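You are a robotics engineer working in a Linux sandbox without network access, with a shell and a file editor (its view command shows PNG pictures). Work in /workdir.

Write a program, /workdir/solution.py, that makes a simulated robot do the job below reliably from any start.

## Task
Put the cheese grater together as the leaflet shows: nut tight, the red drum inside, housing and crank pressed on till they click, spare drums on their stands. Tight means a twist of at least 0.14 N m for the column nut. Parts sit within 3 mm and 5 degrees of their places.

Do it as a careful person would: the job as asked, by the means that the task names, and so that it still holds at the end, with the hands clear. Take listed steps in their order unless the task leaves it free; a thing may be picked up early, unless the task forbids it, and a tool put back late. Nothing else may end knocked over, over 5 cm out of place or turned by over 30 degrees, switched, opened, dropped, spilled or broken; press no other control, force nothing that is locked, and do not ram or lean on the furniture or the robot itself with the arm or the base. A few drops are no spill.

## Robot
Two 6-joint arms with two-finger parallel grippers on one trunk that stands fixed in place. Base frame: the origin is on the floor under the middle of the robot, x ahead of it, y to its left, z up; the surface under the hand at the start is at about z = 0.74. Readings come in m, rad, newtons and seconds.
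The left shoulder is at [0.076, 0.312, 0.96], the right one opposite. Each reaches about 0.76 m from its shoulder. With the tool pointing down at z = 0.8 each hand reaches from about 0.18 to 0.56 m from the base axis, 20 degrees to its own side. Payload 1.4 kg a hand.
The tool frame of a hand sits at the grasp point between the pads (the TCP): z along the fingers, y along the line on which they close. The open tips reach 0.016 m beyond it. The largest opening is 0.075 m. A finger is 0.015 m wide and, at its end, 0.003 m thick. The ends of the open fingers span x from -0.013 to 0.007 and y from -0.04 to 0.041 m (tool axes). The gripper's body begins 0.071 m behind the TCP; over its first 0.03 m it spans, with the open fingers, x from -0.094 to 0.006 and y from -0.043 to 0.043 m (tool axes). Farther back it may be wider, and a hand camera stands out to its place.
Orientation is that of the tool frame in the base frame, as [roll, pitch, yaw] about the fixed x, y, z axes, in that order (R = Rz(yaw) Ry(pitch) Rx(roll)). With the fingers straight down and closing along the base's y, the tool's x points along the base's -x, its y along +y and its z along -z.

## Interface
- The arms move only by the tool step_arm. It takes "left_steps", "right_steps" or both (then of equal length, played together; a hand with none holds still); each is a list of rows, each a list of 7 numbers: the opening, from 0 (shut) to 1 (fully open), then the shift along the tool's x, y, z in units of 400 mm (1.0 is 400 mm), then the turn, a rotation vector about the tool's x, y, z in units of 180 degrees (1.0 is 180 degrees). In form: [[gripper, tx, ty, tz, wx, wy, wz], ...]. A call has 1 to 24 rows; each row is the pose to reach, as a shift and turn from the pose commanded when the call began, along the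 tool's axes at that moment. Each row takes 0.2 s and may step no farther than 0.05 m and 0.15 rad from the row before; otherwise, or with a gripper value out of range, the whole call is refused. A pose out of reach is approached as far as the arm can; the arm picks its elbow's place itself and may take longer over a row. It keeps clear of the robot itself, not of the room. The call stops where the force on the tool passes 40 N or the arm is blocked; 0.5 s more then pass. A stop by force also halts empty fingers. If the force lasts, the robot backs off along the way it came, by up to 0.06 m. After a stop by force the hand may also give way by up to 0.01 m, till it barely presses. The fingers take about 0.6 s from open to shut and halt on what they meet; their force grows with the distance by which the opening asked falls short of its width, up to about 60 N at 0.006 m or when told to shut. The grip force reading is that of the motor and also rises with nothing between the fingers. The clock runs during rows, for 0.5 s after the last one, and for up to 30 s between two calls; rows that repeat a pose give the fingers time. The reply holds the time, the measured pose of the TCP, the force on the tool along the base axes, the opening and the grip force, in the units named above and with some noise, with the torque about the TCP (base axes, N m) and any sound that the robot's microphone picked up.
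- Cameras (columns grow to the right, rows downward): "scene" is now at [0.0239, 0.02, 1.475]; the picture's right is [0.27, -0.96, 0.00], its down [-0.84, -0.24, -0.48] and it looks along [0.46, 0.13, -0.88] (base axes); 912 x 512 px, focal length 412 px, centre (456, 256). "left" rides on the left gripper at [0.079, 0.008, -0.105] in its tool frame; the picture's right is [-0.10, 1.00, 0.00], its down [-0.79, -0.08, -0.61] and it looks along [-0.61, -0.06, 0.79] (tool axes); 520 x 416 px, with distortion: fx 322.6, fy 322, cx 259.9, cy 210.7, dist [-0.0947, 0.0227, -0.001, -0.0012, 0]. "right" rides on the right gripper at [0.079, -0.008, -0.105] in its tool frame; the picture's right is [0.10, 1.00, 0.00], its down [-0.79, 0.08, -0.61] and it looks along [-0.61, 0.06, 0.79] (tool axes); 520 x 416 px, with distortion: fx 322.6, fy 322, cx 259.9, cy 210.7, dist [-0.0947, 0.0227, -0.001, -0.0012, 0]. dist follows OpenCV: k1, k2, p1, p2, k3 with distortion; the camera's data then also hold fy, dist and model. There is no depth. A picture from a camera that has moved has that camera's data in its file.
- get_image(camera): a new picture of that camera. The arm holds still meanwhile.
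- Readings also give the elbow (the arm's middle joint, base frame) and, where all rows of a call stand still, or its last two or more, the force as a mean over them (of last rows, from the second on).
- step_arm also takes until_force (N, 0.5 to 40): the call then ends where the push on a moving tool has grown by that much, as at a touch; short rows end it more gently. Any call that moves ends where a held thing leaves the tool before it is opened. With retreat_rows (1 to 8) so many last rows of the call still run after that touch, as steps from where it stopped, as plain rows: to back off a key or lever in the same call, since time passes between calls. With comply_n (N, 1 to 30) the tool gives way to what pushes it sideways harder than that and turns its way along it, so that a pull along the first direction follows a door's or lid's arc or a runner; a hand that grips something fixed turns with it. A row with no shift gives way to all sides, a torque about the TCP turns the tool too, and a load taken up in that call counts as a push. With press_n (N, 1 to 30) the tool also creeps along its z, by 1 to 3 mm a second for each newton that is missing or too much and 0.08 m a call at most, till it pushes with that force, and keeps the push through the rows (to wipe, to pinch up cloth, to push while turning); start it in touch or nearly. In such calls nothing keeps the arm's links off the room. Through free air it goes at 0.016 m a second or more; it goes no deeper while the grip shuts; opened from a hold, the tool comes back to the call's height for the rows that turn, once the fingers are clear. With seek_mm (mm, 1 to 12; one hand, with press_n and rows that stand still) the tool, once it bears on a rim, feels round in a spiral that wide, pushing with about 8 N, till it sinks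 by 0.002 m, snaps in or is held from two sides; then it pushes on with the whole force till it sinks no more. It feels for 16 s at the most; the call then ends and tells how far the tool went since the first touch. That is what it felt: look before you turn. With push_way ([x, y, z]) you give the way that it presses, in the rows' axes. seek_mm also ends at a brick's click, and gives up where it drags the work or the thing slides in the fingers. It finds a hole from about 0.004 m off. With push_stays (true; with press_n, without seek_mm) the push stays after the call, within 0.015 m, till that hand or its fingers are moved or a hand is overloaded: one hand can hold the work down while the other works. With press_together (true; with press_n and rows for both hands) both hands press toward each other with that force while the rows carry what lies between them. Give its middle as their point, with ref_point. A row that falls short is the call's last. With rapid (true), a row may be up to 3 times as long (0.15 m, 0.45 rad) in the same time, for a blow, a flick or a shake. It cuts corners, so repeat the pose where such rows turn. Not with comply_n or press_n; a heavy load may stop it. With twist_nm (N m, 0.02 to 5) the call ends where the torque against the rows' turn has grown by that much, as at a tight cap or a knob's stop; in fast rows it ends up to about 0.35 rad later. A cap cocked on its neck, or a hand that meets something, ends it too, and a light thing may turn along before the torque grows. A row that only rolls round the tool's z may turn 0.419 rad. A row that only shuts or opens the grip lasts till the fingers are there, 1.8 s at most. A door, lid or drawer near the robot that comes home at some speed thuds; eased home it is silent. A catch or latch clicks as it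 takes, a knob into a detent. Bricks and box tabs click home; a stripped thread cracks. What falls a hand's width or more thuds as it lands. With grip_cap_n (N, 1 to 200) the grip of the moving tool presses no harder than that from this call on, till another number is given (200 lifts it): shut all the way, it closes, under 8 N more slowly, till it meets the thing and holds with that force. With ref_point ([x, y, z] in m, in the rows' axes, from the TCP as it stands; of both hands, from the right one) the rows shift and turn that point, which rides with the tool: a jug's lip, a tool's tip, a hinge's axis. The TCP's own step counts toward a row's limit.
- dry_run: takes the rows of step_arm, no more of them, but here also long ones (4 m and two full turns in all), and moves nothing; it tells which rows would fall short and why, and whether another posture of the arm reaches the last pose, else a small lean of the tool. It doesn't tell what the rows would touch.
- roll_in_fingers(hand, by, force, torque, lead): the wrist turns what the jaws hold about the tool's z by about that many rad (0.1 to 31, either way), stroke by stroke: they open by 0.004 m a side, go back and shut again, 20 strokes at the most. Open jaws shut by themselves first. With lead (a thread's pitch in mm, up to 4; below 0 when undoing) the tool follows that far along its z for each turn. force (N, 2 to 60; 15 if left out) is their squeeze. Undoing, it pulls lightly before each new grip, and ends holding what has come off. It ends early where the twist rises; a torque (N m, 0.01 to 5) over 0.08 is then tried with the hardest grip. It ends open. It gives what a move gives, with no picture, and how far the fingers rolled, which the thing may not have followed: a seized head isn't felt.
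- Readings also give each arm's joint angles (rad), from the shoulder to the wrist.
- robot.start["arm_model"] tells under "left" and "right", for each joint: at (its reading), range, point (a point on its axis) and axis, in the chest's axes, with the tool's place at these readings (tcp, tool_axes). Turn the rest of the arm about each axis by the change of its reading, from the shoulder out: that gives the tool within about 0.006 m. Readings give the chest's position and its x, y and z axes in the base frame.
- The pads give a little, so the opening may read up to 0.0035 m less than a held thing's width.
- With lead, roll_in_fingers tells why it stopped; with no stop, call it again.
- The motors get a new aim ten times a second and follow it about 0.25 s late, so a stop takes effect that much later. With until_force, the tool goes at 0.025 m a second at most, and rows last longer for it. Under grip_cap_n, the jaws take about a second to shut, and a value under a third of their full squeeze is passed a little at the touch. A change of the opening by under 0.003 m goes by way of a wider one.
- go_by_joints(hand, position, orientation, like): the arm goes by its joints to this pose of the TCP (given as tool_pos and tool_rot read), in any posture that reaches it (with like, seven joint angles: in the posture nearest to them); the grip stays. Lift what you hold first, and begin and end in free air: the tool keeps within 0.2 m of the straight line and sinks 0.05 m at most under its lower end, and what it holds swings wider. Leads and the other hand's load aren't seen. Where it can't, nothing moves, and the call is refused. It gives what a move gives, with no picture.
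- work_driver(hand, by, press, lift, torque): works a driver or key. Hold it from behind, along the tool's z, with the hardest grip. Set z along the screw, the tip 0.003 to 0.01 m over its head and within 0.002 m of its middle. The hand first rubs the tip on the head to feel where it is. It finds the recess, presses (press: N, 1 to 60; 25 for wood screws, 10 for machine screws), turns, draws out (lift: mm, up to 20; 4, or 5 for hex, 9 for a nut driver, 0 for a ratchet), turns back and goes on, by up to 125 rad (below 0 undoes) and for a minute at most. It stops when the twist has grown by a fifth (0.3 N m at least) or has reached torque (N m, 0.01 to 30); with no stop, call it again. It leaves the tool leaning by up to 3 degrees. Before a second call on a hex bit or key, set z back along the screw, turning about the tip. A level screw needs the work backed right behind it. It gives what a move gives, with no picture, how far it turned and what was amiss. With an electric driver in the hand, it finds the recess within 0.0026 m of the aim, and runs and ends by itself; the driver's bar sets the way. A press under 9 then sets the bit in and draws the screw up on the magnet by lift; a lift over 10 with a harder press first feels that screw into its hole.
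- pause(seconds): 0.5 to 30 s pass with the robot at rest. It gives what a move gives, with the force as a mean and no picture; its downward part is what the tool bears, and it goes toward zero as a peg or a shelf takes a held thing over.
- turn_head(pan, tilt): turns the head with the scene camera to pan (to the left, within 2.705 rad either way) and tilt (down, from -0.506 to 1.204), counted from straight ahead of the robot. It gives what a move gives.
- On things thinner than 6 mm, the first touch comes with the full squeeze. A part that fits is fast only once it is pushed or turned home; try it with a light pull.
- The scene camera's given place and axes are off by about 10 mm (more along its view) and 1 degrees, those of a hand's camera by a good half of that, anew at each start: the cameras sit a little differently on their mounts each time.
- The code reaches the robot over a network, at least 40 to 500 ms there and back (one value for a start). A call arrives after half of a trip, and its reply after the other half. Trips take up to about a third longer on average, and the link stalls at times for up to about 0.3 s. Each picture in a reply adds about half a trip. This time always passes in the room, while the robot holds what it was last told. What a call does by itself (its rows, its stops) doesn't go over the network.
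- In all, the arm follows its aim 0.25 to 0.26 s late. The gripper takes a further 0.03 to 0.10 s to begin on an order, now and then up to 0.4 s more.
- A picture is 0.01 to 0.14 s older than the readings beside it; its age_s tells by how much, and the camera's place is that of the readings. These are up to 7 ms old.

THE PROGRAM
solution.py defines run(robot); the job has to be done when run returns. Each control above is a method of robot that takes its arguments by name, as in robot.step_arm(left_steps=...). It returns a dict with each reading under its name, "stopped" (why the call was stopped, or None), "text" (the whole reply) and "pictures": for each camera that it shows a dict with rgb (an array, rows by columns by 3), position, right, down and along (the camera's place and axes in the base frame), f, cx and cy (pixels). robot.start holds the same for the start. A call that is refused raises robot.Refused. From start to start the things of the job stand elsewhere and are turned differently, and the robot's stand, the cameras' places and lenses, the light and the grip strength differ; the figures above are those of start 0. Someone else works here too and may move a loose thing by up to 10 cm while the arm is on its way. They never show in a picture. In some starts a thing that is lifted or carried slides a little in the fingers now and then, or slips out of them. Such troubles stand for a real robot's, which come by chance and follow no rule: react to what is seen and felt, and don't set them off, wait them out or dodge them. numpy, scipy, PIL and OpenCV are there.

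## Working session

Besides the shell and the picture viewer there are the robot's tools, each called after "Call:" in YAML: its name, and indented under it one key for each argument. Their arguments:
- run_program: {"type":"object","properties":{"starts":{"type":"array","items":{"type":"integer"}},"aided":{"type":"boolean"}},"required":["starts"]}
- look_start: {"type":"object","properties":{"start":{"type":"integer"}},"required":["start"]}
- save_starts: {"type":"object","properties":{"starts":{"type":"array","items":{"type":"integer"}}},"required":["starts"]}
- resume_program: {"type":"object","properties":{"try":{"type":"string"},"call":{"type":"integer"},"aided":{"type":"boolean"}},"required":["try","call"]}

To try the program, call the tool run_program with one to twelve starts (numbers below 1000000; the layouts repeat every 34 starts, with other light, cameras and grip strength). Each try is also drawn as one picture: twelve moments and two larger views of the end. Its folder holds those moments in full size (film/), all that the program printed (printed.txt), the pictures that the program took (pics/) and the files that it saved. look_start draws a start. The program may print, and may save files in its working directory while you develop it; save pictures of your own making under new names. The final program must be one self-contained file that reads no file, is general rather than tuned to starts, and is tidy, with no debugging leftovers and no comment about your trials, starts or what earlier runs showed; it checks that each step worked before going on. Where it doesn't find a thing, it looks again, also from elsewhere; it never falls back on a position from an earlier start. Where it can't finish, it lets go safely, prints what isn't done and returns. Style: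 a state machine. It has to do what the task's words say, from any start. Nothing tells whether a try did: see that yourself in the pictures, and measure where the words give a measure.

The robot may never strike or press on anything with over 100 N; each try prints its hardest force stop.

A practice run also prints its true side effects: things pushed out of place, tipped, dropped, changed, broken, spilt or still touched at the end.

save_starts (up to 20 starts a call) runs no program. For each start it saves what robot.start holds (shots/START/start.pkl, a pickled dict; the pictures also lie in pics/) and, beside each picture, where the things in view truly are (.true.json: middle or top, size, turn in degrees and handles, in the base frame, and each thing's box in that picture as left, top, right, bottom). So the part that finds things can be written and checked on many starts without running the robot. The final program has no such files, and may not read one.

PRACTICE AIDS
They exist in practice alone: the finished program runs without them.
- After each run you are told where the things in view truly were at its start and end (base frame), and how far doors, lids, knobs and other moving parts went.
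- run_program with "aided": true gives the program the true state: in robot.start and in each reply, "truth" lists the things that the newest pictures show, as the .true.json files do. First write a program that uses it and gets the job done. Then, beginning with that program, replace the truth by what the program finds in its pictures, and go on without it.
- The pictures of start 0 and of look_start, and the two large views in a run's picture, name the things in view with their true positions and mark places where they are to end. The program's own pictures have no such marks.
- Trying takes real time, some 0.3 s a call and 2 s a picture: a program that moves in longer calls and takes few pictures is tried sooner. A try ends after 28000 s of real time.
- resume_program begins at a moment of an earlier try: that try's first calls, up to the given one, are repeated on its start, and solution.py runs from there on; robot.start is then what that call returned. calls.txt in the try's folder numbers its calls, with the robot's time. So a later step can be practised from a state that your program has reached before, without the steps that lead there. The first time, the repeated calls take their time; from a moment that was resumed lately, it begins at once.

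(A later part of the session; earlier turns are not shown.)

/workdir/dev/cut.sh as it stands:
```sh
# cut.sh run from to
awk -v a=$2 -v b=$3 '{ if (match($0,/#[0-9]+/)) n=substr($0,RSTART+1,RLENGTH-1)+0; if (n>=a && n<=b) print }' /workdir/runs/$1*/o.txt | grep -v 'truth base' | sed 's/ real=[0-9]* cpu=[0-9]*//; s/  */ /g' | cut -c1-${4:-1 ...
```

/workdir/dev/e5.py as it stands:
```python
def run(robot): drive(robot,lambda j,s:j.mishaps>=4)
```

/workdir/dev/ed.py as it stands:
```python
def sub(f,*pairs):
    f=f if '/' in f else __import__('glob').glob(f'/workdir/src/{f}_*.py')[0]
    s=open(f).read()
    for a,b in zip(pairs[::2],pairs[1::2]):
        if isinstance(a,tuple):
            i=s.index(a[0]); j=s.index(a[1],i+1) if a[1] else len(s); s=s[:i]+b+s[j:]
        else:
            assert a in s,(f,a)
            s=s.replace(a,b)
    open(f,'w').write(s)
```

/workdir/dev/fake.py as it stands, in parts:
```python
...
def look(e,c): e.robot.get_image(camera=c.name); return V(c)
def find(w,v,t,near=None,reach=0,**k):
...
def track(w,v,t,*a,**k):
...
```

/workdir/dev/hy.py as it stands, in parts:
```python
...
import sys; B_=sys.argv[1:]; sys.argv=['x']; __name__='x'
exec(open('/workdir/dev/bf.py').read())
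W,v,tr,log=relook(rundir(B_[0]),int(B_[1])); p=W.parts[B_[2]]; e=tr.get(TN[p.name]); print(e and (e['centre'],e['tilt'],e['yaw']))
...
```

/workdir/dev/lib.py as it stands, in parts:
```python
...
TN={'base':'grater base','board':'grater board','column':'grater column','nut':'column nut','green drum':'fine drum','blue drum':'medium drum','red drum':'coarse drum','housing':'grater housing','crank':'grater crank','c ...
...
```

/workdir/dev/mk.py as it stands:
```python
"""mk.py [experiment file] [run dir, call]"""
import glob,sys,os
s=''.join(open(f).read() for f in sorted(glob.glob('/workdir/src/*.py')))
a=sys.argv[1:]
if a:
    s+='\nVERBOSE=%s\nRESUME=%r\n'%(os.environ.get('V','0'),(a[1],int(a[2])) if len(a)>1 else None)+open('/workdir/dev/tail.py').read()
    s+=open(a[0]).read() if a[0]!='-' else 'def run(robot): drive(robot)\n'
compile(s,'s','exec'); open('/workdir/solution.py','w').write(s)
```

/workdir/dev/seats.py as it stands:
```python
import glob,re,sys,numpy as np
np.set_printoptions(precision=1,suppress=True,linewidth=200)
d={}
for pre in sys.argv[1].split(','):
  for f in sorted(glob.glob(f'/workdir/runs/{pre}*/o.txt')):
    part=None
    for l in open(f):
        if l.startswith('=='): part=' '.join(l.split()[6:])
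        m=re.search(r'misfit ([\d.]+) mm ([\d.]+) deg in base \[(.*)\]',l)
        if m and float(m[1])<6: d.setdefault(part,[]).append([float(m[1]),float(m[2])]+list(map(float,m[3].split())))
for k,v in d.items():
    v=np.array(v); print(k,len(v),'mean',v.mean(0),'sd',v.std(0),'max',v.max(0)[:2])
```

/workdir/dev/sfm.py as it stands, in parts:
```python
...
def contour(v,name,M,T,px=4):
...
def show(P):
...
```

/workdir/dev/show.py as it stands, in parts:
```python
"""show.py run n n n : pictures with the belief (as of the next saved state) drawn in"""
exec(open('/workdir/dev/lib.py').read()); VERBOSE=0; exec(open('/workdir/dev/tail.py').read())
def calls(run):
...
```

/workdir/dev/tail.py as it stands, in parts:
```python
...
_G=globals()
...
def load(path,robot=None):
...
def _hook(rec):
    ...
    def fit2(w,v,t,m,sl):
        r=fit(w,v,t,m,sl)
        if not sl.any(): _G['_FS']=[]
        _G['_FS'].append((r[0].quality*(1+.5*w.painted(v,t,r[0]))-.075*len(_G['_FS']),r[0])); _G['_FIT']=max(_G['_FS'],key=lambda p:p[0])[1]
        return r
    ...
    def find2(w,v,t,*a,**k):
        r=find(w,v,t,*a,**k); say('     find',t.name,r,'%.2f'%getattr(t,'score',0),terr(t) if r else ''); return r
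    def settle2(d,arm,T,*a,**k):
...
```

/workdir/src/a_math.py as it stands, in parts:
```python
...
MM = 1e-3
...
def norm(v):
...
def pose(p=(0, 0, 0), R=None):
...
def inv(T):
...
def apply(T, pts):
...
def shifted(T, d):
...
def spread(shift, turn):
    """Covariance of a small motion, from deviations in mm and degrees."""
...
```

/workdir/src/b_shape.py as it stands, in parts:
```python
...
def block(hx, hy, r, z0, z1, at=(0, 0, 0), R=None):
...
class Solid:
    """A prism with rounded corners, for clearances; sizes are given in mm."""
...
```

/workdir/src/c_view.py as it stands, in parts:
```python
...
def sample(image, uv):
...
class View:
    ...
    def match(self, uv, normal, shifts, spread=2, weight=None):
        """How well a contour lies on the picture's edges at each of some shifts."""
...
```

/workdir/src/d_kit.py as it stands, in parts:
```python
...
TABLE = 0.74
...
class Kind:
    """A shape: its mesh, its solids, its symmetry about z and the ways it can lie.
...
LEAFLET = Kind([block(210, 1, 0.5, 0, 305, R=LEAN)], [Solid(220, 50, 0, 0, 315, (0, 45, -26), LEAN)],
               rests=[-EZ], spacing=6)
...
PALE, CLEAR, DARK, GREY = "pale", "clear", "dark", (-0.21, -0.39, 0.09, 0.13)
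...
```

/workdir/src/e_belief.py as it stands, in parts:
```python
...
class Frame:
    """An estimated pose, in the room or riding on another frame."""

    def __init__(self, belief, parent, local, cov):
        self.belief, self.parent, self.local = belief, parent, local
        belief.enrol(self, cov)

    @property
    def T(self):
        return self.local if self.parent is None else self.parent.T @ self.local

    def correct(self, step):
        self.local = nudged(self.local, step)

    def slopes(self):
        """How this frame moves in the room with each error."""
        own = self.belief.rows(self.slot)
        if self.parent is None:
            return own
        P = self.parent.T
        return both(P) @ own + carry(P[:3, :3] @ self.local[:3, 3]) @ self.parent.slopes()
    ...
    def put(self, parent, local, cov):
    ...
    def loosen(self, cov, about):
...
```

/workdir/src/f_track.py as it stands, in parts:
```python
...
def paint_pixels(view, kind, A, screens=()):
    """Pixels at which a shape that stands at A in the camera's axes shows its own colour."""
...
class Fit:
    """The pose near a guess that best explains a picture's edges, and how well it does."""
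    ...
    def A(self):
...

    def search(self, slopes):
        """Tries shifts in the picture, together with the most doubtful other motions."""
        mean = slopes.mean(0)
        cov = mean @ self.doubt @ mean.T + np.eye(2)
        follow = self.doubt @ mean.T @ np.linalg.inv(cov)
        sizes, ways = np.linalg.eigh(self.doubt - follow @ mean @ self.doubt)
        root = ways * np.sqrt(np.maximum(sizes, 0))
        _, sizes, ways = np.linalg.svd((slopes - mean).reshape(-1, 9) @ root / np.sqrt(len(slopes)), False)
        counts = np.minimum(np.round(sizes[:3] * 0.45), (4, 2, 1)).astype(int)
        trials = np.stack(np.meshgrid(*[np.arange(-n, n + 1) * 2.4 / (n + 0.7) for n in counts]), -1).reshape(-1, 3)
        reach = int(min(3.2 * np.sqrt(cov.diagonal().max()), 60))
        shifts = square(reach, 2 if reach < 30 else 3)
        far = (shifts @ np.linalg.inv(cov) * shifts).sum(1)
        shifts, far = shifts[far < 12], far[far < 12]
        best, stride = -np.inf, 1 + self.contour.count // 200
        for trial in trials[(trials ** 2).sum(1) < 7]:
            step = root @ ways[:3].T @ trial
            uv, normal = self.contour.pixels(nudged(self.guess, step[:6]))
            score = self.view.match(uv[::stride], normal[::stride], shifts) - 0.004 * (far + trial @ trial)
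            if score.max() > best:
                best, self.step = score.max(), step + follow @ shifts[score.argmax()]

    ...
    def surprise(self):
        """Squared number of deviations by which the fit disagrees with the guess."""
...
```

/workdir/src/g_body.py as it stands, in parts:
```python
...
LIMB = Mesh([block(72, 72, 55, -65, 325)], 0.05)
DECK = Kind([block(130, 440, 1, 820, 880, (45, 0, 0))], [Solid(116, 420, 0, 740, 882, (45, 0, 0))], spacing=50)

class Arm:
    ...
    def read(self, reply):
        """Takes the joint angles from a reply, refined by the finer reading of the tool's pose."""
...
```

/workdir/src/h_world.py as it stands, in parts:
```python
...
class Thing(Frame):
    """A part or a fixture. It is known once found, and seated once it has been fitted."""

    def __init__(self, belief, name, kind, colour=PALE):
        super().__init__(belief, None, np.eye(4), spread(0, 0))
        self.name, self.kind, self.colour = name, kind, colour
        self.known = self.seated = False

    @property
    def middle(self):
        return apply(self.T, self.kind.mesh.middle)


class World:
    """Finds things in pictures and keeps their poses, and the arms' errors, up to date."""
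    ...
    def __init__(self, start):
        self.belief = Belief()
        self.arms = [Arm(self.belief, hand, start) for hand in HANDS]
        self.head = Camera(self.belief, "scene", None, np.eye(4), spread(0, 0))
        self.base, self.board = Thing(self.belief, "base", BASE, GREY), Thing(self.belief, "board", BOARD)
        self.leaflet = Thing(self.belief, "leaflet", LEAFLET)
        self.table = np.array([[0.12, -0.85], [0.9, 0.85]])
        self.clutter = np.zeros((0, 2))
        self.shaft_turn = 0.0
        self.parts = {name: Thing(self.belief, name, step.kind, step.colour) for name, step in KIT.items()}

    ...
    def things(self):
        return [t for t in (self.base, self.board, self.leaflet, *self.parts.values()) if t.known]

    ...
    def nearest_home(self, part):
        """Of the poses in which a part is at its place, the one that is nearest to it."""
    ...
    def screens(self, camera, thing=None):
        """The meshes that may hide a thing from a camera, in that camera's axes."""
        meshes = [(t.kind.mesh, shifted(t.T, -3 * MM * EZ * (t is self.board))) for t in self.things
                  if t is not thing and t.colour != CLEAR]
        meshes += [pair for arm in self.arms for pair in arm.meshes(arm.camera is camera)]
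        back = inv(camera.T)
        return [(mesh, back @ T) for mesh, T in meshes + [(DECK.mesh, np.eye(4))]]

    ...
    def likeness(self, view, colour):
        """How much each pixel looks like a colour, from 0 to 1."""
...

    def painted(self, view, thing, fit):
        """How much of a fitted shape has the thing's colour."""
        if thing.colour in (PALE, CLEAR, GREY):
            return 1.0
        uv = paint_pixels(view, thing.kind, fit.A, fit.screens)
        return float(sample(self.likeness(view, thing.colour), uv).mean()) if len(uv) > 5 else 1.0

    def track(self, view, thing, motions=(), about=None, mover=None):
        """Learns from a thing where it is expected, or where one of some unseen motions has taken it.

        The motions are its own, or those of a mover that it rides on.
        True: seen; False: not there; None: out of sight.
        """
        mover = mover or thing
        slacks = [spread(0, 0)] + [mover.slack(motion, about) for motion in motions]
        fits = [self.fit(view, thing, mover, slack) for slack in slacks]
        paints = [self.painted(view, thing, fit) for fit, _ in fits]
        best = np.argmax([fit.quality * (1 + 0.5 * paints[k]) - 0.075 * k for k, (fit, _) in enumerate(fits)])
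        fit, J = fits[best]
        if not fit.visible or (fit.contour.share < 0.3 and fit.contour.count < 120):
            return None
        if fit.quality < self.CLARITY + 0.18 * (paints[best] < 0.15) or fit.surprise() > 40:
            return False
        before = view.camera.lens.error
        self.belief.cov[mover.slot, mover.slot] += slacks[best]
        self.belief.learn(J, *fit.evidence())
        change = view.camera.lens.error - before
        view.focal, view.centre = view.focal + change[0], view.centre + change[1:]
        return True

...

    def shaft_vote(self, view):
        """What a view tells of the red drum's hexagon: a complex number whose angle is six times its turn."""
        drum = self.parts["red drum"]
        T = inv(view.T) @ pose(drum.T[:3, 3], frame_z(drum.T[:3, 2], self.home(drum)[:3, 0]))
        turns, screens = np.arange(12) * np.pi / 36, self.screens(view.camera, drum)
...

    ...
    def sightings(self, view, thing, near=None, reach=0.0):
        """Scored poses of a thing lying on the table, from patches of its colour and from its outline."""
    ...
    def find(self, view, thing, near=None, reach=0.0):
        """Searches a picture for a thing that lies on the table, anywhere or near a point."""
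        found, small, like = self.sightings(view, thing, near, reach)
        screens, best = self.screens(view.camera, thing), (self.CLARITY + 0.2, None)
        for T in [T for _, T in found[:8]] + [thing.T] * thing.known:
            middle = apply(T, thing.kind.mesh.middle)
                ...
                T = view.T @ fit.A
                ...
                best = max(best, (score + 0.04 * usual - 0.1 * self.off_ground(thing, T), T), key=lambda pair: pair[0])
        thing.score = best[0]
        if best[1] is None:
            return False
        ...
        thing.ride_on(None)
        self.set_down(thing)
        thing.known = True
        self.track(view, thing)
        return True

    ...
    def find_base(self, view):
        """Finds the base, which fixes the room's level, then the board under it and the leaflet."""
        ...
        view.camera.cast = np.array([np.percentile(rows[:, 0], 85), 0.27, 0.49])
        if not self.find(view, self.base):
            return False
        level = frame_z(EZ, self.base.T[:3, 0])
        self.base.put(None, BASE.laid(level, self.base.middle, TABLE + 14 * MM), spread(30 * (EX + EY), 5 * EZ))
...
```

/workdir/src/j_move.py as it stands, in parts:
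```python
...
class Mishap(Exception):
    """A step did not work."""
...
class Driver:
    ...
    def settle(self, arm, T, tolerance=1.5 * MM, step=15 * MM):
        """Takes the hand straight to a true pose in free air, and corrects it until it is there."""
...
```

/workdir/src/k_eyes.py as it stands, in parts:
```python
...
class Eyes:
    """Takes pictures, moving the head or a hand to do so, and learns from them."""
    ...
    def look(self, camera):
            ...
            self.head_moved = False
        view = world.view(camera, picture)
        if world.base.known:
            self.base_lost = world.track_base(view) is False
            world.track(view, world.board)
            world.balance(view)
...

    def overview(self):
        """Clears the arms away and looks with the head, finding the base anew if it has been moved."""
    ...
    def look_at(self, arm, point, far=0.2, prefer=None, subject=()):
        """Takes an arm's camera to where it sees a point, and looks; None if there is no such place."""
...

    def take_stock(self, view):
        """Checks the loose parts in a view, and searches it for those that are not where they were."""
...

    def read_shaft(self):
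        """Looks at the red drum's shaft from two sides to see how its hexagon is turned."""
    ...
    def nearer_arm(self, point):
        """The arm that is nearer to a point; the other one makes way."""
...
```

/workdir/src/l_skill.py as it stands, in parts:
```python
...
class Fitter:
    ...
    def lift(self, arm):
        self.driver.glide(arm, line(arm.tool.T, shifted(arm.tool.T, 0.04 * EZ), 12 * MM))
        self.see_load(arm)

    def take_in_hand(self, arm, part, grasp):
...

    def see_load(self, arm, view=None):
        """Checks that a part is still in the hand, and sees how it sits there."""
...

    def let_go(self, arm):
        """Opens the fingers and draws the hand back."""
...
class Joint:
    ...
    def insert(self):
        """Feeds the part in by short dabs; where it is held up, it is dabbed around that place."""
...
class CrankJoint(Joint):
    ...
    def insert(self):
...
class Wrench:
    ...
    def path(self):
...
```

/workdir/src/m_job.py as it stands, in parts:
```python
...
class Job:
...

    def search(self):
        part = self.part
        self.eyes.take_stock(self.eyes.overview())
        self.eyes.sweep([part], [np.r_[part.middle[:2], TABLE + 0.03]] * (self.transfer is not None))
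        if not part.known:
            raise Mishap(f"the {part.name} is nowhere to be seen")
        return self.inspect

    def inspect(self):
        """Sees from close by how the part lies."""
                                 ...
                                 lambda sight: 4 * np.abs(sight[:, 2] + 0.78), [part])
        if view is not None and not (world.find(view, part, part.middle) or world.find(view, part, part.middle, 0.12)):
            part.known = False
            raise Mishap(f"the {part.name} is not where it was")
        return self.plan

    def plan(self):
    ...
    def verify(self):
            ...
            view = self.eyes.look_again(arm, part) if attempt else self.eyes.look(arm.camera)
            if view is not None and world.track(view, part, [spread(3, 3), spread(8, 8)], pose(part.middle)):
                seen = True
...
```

```bash
cd /workdir; python3 - <<'E'
import sys; sys.path.insert(0,'dev')
from ed import sub
sub('g','DECK = Kind([block(130, 440, 1, 820, 880, (45, 0, 0))], [Solid(116, 420, 0, 740, 882, (45, 0, 0))], spacing=50)',
 'DECK = Kind([block(116.5, 420, 1, 820, 880, (45, 0, 0))], [Solid(118, 420, 0, 740, 882, (45, 0, 0))], spacing=6)')
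sub('h','''    """A part or a fixture. It is known once found, and seated once it has been fitted."""
''','''    """A part or a fixture. It is known once found, with some match, and seated once it has been fitted."""
''',
'''        self.known = self.seated = False

''','''        self.known = self.seated = False
        self.match = 0.0

    @property
    def plainly_seen(self):
        return self.known and self.match > 0.9

''',
'''        self.leaflet = Thing(self.belief, "leaflet", LEAFLET)
''','''        self.leaflet, self.deck = Thing(self.belief, "leaflet", LEAFLET), Thing(self.belief, "robot's deck", DECK)
        self.deck.put(None, np.eye(4), spread(3, 0.2))
        self.deck.known = True
''',
'(self.base, self.board, self.leaflet, *self.parts.values())','(self.base, self.board, self.leaflet, self.deck, *self.parts.values())',
'for mesh, T in meshes + [(DECK.mesh, np.eye(4))]]','for mesh, T in meshes]',
('        fits = [self.fit(view, thing, mover, slack) for slack in slacks]','        before = view.camera.lens.error'),
'''        fits = [self.fit(view, thing, mover, slack) for slack in slacks]
        merits = np.array([self.merit(view, thing, fit) for fit, _ in fits])
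        if not merits.any():
            return False if fits[0][0].telling else None
        best = np.argmax(merits - 0.075 * np.arange(len(fits)))
        fit, J = fits[best]
''',
('    def painted(self','    def track(self'),
'''    def merit(self, view, thing, fit):
        """How well a fit shows a thing, by its edges and its colour; 0 if it is not to be believed."""
        if not fit.telling or fit.surprise() > 40:
            return 0.0
        uv = [] if thing.colour in (PALE, CLEAR, GREY) else paint_pixels(view, thing.kind, fit.A, fit.screens)
        paint = sample(self.likeness(view, thing.colour), uv).mean() if len(uv) > 5 else 1.0
        return fit.quality * (1 + 0.5 * paint) * (fit.quality > self.CLARITY + 0.18 * (paint < 0.15))

''',
'''    def shaft_vote(self''','''    def track_fitted(self, view, part):
        """Follows a part that has been let go of near its seat, into which it may have dropped."""
        motions = [spread(3, 3), spread(8, 8)]
        if self.track(view, part, motions, pose(part.middle)):
            return True
        T = self.nearest_home(part)
        fit = Fit(view, part.kind, inv(view.T) @ T, spread(1, 1), self.screens(view.camera, part))
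        if self.merit(view, part, fit) < 0.8:
            return False
        part.local = T
        return self.track(view, part, motions, pose(part.middle))

    def shaft_vote(self''',
'''        """Searches a picture for a thing that lies on the table, anywhere or near a point."""
        found, small, like = self.sightings(view, thing, near, reach)
        screens, best = self.screens(view.camera, thing), (self.CLARITY + 0.2, None)
''','''        """Searches a picture for a thing that lies on the table: near a point, or anywhere for a better match."""
        found, small, like = self.sightings(view, thing, near, reach)
        screens = self.screens(view.camera, thing)
        best = (thing.match if thing.known and near is None else self.CLARITY + 0.2, None)
''',
'''        thing.score = best[0]
''','',
'''        thing.known = True
        self.track(view, thing)
''','''        thing.known, thing.match = True, best[0]
        self.track(view, thing)
''',
'''        if not self.find(view, self.base):
            return False
''','''        self.base.known = False
        if not self.find(view, self.base):
            return False
''' if 0 else '''        if not self.find(view, self.base):
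            return False
''')
sub('f','''    def search(self, slopes):''','''    @property
    def telling(self):
        """Whether enough of the shape is in sight to tell if it is there."""
        return self.visible and (self.contour.share >= 0.3 or self.contour.count >= 120)

    def search(self, slopes):''')
sub('k','''        view = world.view(camera, picture)
''','''        view = world.view(camera, picture)
        if camera is world.head:
            world.track(view, world.deck)
''',
('    def take_stock','    def read_shaft'),
'''    def take_stock(self, view, wanted=()):
        """Checks the loose parts in a view, and searches it for those that are missing or wanted."""
        world = self.world
        moved = [part for part in world.loose if part.known and world.track(view, part) is False]
        for part in world.loose:
            if part in moved and not world.find(view, part, part.middle, 0.12) and view.camera is world.head:
                part.known = False
            if not part.known or part in wanted:
                world.find(view, part)

    def sweep(self, wanted, first=()):
        """Looks at some points, and then along the table, with the hands till each wanted part is plainly seen."""
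        spots = [(x, -0.04, 0.03) for x in (0.15, 0.36, 0.0, -0.15, -0.36, -0.52, 0.52)]
        for point in [*first, *apply(self.world.board.T, spots)]:
            wanted = [part for part in wanted if not part.plainly_seen]
            if not wanted:
                return
            view = self.look_at(self.nearer_arm(point), point, 0.3, lambda sight: 4 * np.abs(sight[:, 2] + 0.85))
            if view is not None:
                self.take_stock(view, wanted)

''')
sub('m',('    def search(self):','        if not part.known:'),
'''    def search(self):
        """Looks for the part with the head, and then with the hands: where it seems to be, where it was, all over."""
        part = self.part
        last = [np.r_[part.middle[:2], TABLE + 0.03]] if part.match else []
        self.eyes.take_stock(self.eyes.overview())
        if self.mishaps or not part.plainly_seen:
            guess, part.known = [part.middle] * part.known, False
            self.eyes.sweep([part], guess + last)
''',
'''        if view is not None and not (world.find(view, part, part.middle) or world.find(view, part, part.middle, 0.12)):
            part.known = False
            raise Mishap(f"the {part.name} is not where it was")
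        return self.plan
''','''        if view is not None and not world.find(view, part, part.middle):
            part.known = world.find(view, part, part.middle, 0.12) and part.plainly_seen
        if not part.known:
            raise Mishap(f"the {part.name} is not where it was")
        return self.plan
''',
'world.track(view, part, [spread(3, 3), spread(8, 8)], pose(part.middle)):','world.track_fitted(view, part):')
sub('l',('    def see_load(self','    def let_go'),
'''    def follow_load(self, arm):
        """Checks that a part is still in the hand, and looks how it sits there. False if it does not show."""
        part = arm.load
        if not arm.holding:
            raise Mishap(f"the {part.name} slipped out of the fingers")
        slips = [spread(slip * np.array([1, 0.1, 1]), slip * np.array([0.1, 1.2, 0.1])) for slip in (0.5, 3, 8)]
        part.loosen(slips[0], arm.tool.T)
        return self.world.track(self.eyes.look(arm.camera), part, slips[1:], arm.tool.T) is not False

    def see_load(self, arm):
        if not self.follow_load(arm):
            raise Mishap(f"the {arm.load.name} is not seen in the hand")

''',
'''        self.see_load(arm)
        self.driver.settle(arm, shifted(T, 4 * MM''','''        self.follow_load(arm)
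        self.driver.settle(arm, shifted(T, 4 * MM''')
sub('/workdir/dev/tail.py',"(r[0].quality*(1+.5*w.painted(v,t,r[0]))-.075*len(_G['_FS']),r[0])","((w.merit(v,t,r[0]) or r[0].quality-2)-.075*len(_G['_FS']),r[0])","getattr(t,'score',0)","t.match")
sub('/workdir/dev/bf.py','p.score','p.match'); sub('/workdir/dev/hy.py','p.score','p.match')
E
grep -n "painted\|\.score" src/*.py dev/fake.py dev/replay.py; bash dev/cut.sh 033_start78 320 326; bash dev/cut.sh 033_start89 292 304; sed -n 1,167p src/e_belief.py | sed -n 20,110p
```

```text
src/d_kit.py:35:    def __init__(self, surfaces, solids, fold=1, rests=(), grips=(), spacing=1.5, unpainted=(0, 0), lean_step=10):
src/d_kit.py:38:        painted = (pts[:, 2] <= unpainted[0] * MM) | (pts[:, 2] >= unpainted[1] * MM)
src/d_kit.py:39:        self.paint = pts[painted][:260], normals[painted][:260]
src/d_kit.py:88:    fold=0, rests=[-EZ, (1, 0, 0.05)], unpainted=(20, 62),
 #321 pic left
 cup True q0.87 n309 s0 d[-0. 0. 0. -0. 0.1 -0.1] err [1.1 0.2 1.1] tilt 0.1/0
 find cup True 1.31 err [1.1 0.2 1.1] tilt 0.1/0
== #321 t=690 real=830 mem=192,cpu=116 plan cup
 plan left tilt 40 at [-4.9 0. 47.4] w 0.057 seat True cost 1.3
== #321 t=690 real=830 mem=192,cpu=116 pick cup
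 #323 pic left
 board False q0.85 n203 s41 d[ 0.1 0.8 -0.7 -0.2 -0.2 0. ] 
 cup True q0.87 n301 s2 d[-0.9 0.3 1.7 -0.2 0.4 0.2] err [ 2.1 -0.8 0.9] tilt 0.2/0
== #325 t=700 real=836 mem=192,cpu=117 carry cup
 > to 37 #292 h 37.2 [-1.3 -1.2 37.2] [-0.1 0.2 0. ] F [1.9, 1.7, 1.8] w 0.0204
 > to 25 #293 h 26.6 [-2.1 -0.8 26.6] [-0.2 0.3 0.2] F [1.8, 2.0, 0.7] w 0.0204
 > to 15 #294 h 15.8 [-2.3 -0.6 15.8] [-0.3 0.3 -0.1] F [1.8, 0.4, 1.6] w 0.0204
 > to 4 #295 h 11.7 [-2. -2.4 11.7] [ 0. -0.5 0.1] F [0.3, 1.8, 1.9] w 0.0204
== #297 t=643 real=798 mem=210,cpu=112 verify pusher
 #298 pic right
 pusher False q0.59 n252 s52 d[ 2.1 -11.5 2.1 1.5 0.1 -0.2] err [-5.8 -4.1 13.1] tilt 0.3/0
 #301 pic right
 pusher False q0.76 n217 s47 d[ 5.6 5.1 9. -0.7 0.5 -0.4] err [-5.8 -4.2 13.1] tilt 0.3/0
 #303 pic right
 pusher False q0.67 n234 s47 d[-1.8 -9.5 6.5 1.7 -0.4 -0.2] err [-5.7 -4.2 13. ] tilt 0.3/0
PRINT Trouble: the pusher is not seen at its place.
 misfit 12.1 mm 0.5 deg in base [ 56.7 -35.6 174.8]
 truth pusher [0.416, -0.143, 0.955] 90.0 0
== #303 t=655 real=809 mem=210,cpu=115 recover pusher
== #303 t=655 real=809 mem=210,cpu=115 search pusher
        return np.eye(len(self.cov))[slot]

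    def doubt(self, J):
        return J @ self.cov @ J.T

    def redefine(self, slot, J, noise):
        """The errors in a slot become J times the present errors, plus noise."""
        across = J @ self.cov
        self.cov[slot], self.cov[:, slot] = across, across.T
        self.cov[slot, slot] = across @ J.T + noise

    def learn(self, J, H, b):
        """Takes in a measurement of J times the errors, given by its normal equations."""
        gain = self.cov @ J.T @ np.linalg.inv(np.eye(len(H)) + H @ self.doubt(J))
        step = gain @ b
        self.cov = self.cov - gain @ H @ J @ self.cov
        self.cov = (self.cov + self.cov.T) / 2
        for owner in self.owners:
            owner.correct(step[owner.slot])


class Frame:
    """An estimated pose, in the room or riding on another frame."""

    def __init__(self, belief, parent, local, cov):
        self.belief, self.parent, self.local = belief, parent, local
        belief.enrol(self, cov)

    @property
    def T(self):
        return self.local if self.parent is None else self.parent.T @ self.local

    def correct(self, step):
        self.local = nudged(self.local, step)

    def slopes(self):
        """How this frame moves in the room with each error."""
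        own = self.belief.rows(self.slot)
        if self.parent is None:
            return own
        P = self.parent.T
        return both(P) @ own + carry(P[:3, :3] @ self.local[:3, 3]) @ self.parent.slopes()

    def seen_from(self, other):
        """This frame's pose in the axes of another, and how that moves with each error."""
        if other is None:
            return self.T, self.slopes()
        A, B = other.T, self.T
        return inv(A) @ B, both(A).T @ (self.slopes() - carry(B[:3, 3] - A[:3, 3]) @ other.slopes())

    def ride_on(self, parent):
        self.local, J = self.seen_from(parent)
        self.parent = parent
        self.belief.redefine(self.slot, J, 0)

    def put(self, parent, local, cov):
        self.parent, self.local = parent, local
        self.belief.redefine(self.slot, 0 * self.belief.rows(self.slot), cov)

    def slack(self, cov, about):
        """What an unseen motion, given in the axes of the pose `about` and around its origin, adds to the doubt."""
        about = about if self.parent is None else inv(self.parent.T) @ about
        A = carry(self.local[:3, 3] - about[:3, 3]) @ both(about)
        return A @ cov @ A.T

    def loosen(self, cov, about):
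        self.belief.cov[self.slot, self.slot] += self.slack(cov, about)


class Lens:
    """The errors, in pixels, of a camera's stated focal length and centre."""

    def __init__(self, belief):
        self.error = np.zeros(3)
        belief.enrol(self, np.eye(3))

    def correct(self, step):
        self.error = self.error + step


class Camera(Frame):
    """A camera's place on its mount, its lens, and the colour that the board has in its pictures."""

    def __init__(self, belief, name, parent, local, cov):
        super().__init__(belief, parent, local, cov)
        self.name, self.lens, self.cast = name, Lens(belief), np.array([5.0, 0.27, 0.49])


class Tool(Frame):
    """Where a hand truly is, given the motor readings: joint zeros, sag, play and the stand."""
```

```bash
cd /workdir; python3 - <<'E'
import sys; sys.path.insert(0,'dev')
from ed import sub
sub('h','HAND_ROWS, CLARITY = 336, 0.42','HAND_ROWS, CLARITY, LEAST_MATCH = 336, 0.42, 0.62','self.CLARITY + 0.2, None','self.LEAST_MATCH, None')
sub('m','''        if self.mishaps or not part.plainly_seen:
            guess, part.known = [part.middle] * part.known, False
            self.eyes.sweep([part], guess + last)
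''','''        if self.mishaps:
            part.match = min(part.match, World.LEAST_MATCH)
        self.eyes.sweep([part], [part.middle] * part.known + last)
''')
sub('i','        return cls(placed + [(DECK, arm.tool.stand)], balls)','        return cls(placed, balls)')
E
cat > dev/t42.py <<'E'
"""survey replay on first scene picture of runs"""
import sys; A=sys.argv[1:]; sys.argv=['x']
exec(open('/workdir/dev/show.py').read())
class One:
    def __init__(s,r): s.r=r
    def get_image(s,camera): return s.r
def first(run):
    f=open(f'/workdir/runs/{run}/log.pkl','rb'); out=[]
    while True:
        e=pickle.load(f); out.append(e)
        if e[0]=='get_image': return out
for r in sorted(x for g in A[0].split(',') for x in glob.glob(f'/workdir/runs/{g}*')):
    run=os.path.basename(r)
    try: L=first(run)
    except Exception: continue
    if L[0][1]: continue
    W=World(L[0][3])
    for a in W.arms: a.read(L[-2][3])
    tr=L[-1][3].get('truth') or []; tr=tr['things'] if isinstance(tr,dict) else tr; tr={t['name']:t for t in tr}
    fs=[]; F0=Fit.__init__
    def F1(s,*a,**k): F0(s,*a,**k); fs.append(s)
    Fit.__init__=F1
    e=Eyes(One(L[-1][3]),W,None,None); v=e.look(W.head); Fit.__init__=F0; f=fs[0]
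    ok=W.find_base(v); e.take_stock(v); off=apply(W.base.T,[0,0,.016])-tr['grater base']['centre']
    bad=[(p.name,p.known,round(p.match,2),((p.middle-tr[TN[p.name]]['centre']-off)*1e3).round() if TN[p.name] in tr else None) for p in W.parts.values() if not p.plainly_seen or TN[p.name] not in tr or norm(p.middle-tr[TN[p.name]]['centre']-off)>.012]
    print(run,'deck q%.2f n%d s%.0f'%(f.quality,f.contour.count,f.surprise()),ok,off*1e3,bad,flush=True)
E
OMP_NUM_THREADS=1 python3 dev/t42.py 033 > /tmp/a.txt 2>&1 & OMP_NUM_THREADS=1 python3 dev/t42.py 032 > /tmp/b.txt 2>&1; wait; cat /tmp/a.txt /tmp/b.txt
```

```text
Traceback (most recent call last):
  File "/workdir/dev/t42.py", line 24, in <module>
    ok=W.find_base(v); e.take_stock(v); off=apply(W.base.T,[0,0,.016])-tr['grater base']['centre']
                                                                       ~~^^^^^^^^^^^^^^^
KeyError: 'grater base'
Traceback (most recent call last):
  File "/workdir/dev/t42.py", line 24, in <module>
    ok=W.find_base(v); e.take_stock(v); off=apply(W.base.T,[0,0,.016])-tr['grater base']['centre']
                                                                       ~~^^^^^^^^^^^^^^^
KeyError: 'grater base'
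```

```bash
cd /workdir; sed -i "s/off=apply(W.base.T,\[0,0,.016\])-tr\['grater base'\]\['centre'\]/off=np.median([p.middle-tr[TN[p.name]]['centre'] for p in W.parts.values() if TN[p.name] in tr],0)/" dev/t42.py; OMP_NUM_THREADS=1 python3 dev/t42.py 033 > /tmp/a.txt 2>&1 & OMP_NUM_THREADS=1 python3 dev/t42.py 032 > /tmp/b.txt 2>&1; wait; cat /tmp/a.txt /tmp/b.txt
```

```text
033_start129 deck q0.98 n151 s1 True [ 2.1 -1.  -0.4] []
033_start42 deck q0.93 n289 s2 True [ 1.8  3.6 -0.9] []
033_start50 deck q0.98 n128 s1 True [-0.6 -1.6 -0.9] [('cup', True, np.float64(1.27), array([  7.,   7., -11.]))]
033_start54 deck q0.93 n291 s3 True [ 2.6 -2.7 -0.6] [('housing', True, np.float64(1.19), array([  3.,  -7., -10.]))]
033_start56 deck q0.99 n145 s1 True [ 0.9 -4.2 -0.5] [('housing', True, np.float64(1.27), array([  7.,  -4., -10.])), ('chute', True, np.float64(1.27), array([  5.,  -7., -11.]))]
033_start71 deck q0.93 n283 s4 True [-0.6  0.  -1.4] []
033_start78 deck q0.93 n291 s5 True [ 3.   3.6 -2.8] [('housing', True, np.float64(1.29), array([  7., -10., -10.]))]
033_start79 deck q0.92 n220 s4 True [ 2.3 -1.2 -2.4] [('chute', True, np.float64(1.19), array([  4., -11.,  -8.]))]
033_start89 deck q0.94 n290 s1 True [ 1.7  1.2 -0.3] [('chute', True, np.float64(1.19), array([-5.,  9., 11.]))]
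033_start99 deck q0.95 n123 s1 True [ 0.1 -0.9 -4.5] [('chute', True, np.float64(1.23), array([  5., -10., -10.])), ('cup', True, np.float64(1.37), array([ 6.,  9., -6.]))]
032_start35 deck q0.93 n285 s2 True [ 2.9  0.6 -2.7] [('housing', True, np.float64(1.29), array([  3., -11.,  -9.])), ('chute', True, np.float64(1.17), array([  2., -11.,  -6.]))]
032_start38 deck q0.93 n273 s5 True [-0.9  5.8 -1. ] [('green drum', True, np.float64(1.03), array([  5.,   4., -12.]))]
032_start41 deck q0.92 n134 s4 True [ 0.8  8.4 -1. ] []
032_start45 deck q0.94 n271 s6 True [ 3.1 -4.8 -3.8] [('column', True, np.float64(1.33), array([  7.,  -5., -14.]))]
032_start46 deck q0.92 n273 s12 True [-0.2 -2.3 -2.2] [('green drum', True, np.float64(1.0), array([  6.,   3., -18.]))]
032_start48 deck q0.98 n126 s1 True [-0.4  6.6 -1.9] [('housing', True, np.float64(1.17), array([  5.,  -6., -10.]))]
032_start51 deck q0.99 n140 s0 True [-1.6  1.6 -1.5] [('housing', True, np.float64(1.22), array([  9.,  -5., -10.]))]
032_start58 deck q0.97 n136 s1 True [-1.4 -0.6 -0.4] []
032_start65 deck q0.99 n143 s0 True [ 2.1 -2.7 -2.5] [('chute', True, np.float64(1.21), array([ 2., -9., -8.]))]
032_start68 deck q0.97 n115 s5 True [-3.8  6.1 -1.2] [('green drum', True, np.float64(1.07), array([  5.,   1., -14.])), ('chute', True, np.float64(1.02), array([11., -8., -7.]))]
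032_start70 deck q0.98 n129 s2 True [-3.   3.9 -1. ] []
032_start95 deck q0.92 n291 s6 True [ 1.8 -0.5 -1.6] [('chute', True, np.float64(0.95), array([ 7., -6., -8.]))]
```

```bash
cd /workdir; grep -h -B1 "truth cup" runs/033*/o.txt | grep -v '^--' | sed 's/  */ /g'; python3 dev/seats.py 033; python3 dev/mk.py -; OMP_NUM_THREADS=1 python3 dev/fake.py '[4,16]' 2>&1 | tail -8
```

```text
 misfit 0.0 mm 0.0 deg in base [-24. -35. 14.8]
 truth cup [0.514, 0.083, 0.792] 48.0 0
 misfit 0.0 mm 0.0 deg in base [-24. -35. 14.8]
 truth cup [0.366, -0.064, 0.793] 150.0 2
 misfit 0.0 mm 0.0 deg in base [-24. -35. 14.8]
 truth cup [0.417, -0.014, 0.792] -91.0 0
 misfit 0.0 mm 0.0 deg in base [-24. -35. 14.8]
 truth cup [0.416, -0.014, 0.792] 104.0 0
 misfit 0.0 mm 0.0 deg in base [-24. -35. 14.8]
 truth cup [0.418, 0.035, 0.792] -89.0 0
 misfit 0.0 mm 0.0 deg in base [-24. -35. 14.8]
 truth cup [0.515, -0.014, 0.793] -161.0 2
 misfit 0.0 mm 0.0 deg in base [-24. -35. 14.8]
 truth cup [0.418, 0.085, 0.792] -13.0 0
column 10 mean [ 0.  0. 55.  6. 14.] sd [0. 0. 0. 0. 0.] max [0. 0.]
nut 9 mean [ 0.   0.  55.  47.  20.3] sd [0. 0. 0. 0. 0.] max [0. 0.]
green drum 9 mean [  0.    0.  -96.   44.5  15.3] sd [0. 0. 0. 0. 0.] max [0. 0.]
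blue drum 9 mean [  0.    0.  -26.   44.5  15.3] sd [0. 0. 0. 0. 0.] max [0. 0.]
housing 9 mean [  0.    0.   57.2 -34.4  81.3] sd [0.  0.  0.3 0.3 0.1] max [0. 0.]
red drum 9 mean [  0.    0.   10.2 -34.1 131.8] sd [0.  0.  0.3 0.5 0.4] max [0. 0.]
crank 9 mean [  0.    0.   94.8 -34.9 132.9] sd [0.  0.  0.3 0.3 0.3] max [0. 0.]
chute 9 mean [  0.    0.   53.9 -34.3 168. ] sd [0.  0.  0.3 0.3 0.3] max [0. 0.]
pusher 8 mean [  0.    0.   54.  -34.3 163.3] sd [0.  0.  0.3 0.3 0.3] max [0. 0.]
cup 7 mean [  0.    0.  -24.  -35.   14.8] sd [0. 0. 0. 0. 0.] max [0. 0.]
4 t=603 calls 317 cpu 29 [] ['PRINT The grater is assembled.']
16 t=576 calls 307 cpu 23 [] ['PRINT The grater is assembled.']
```

```bash
cd /workdir; python3 dev/mk.py dev/e5.py
```

```text
(no output)
```

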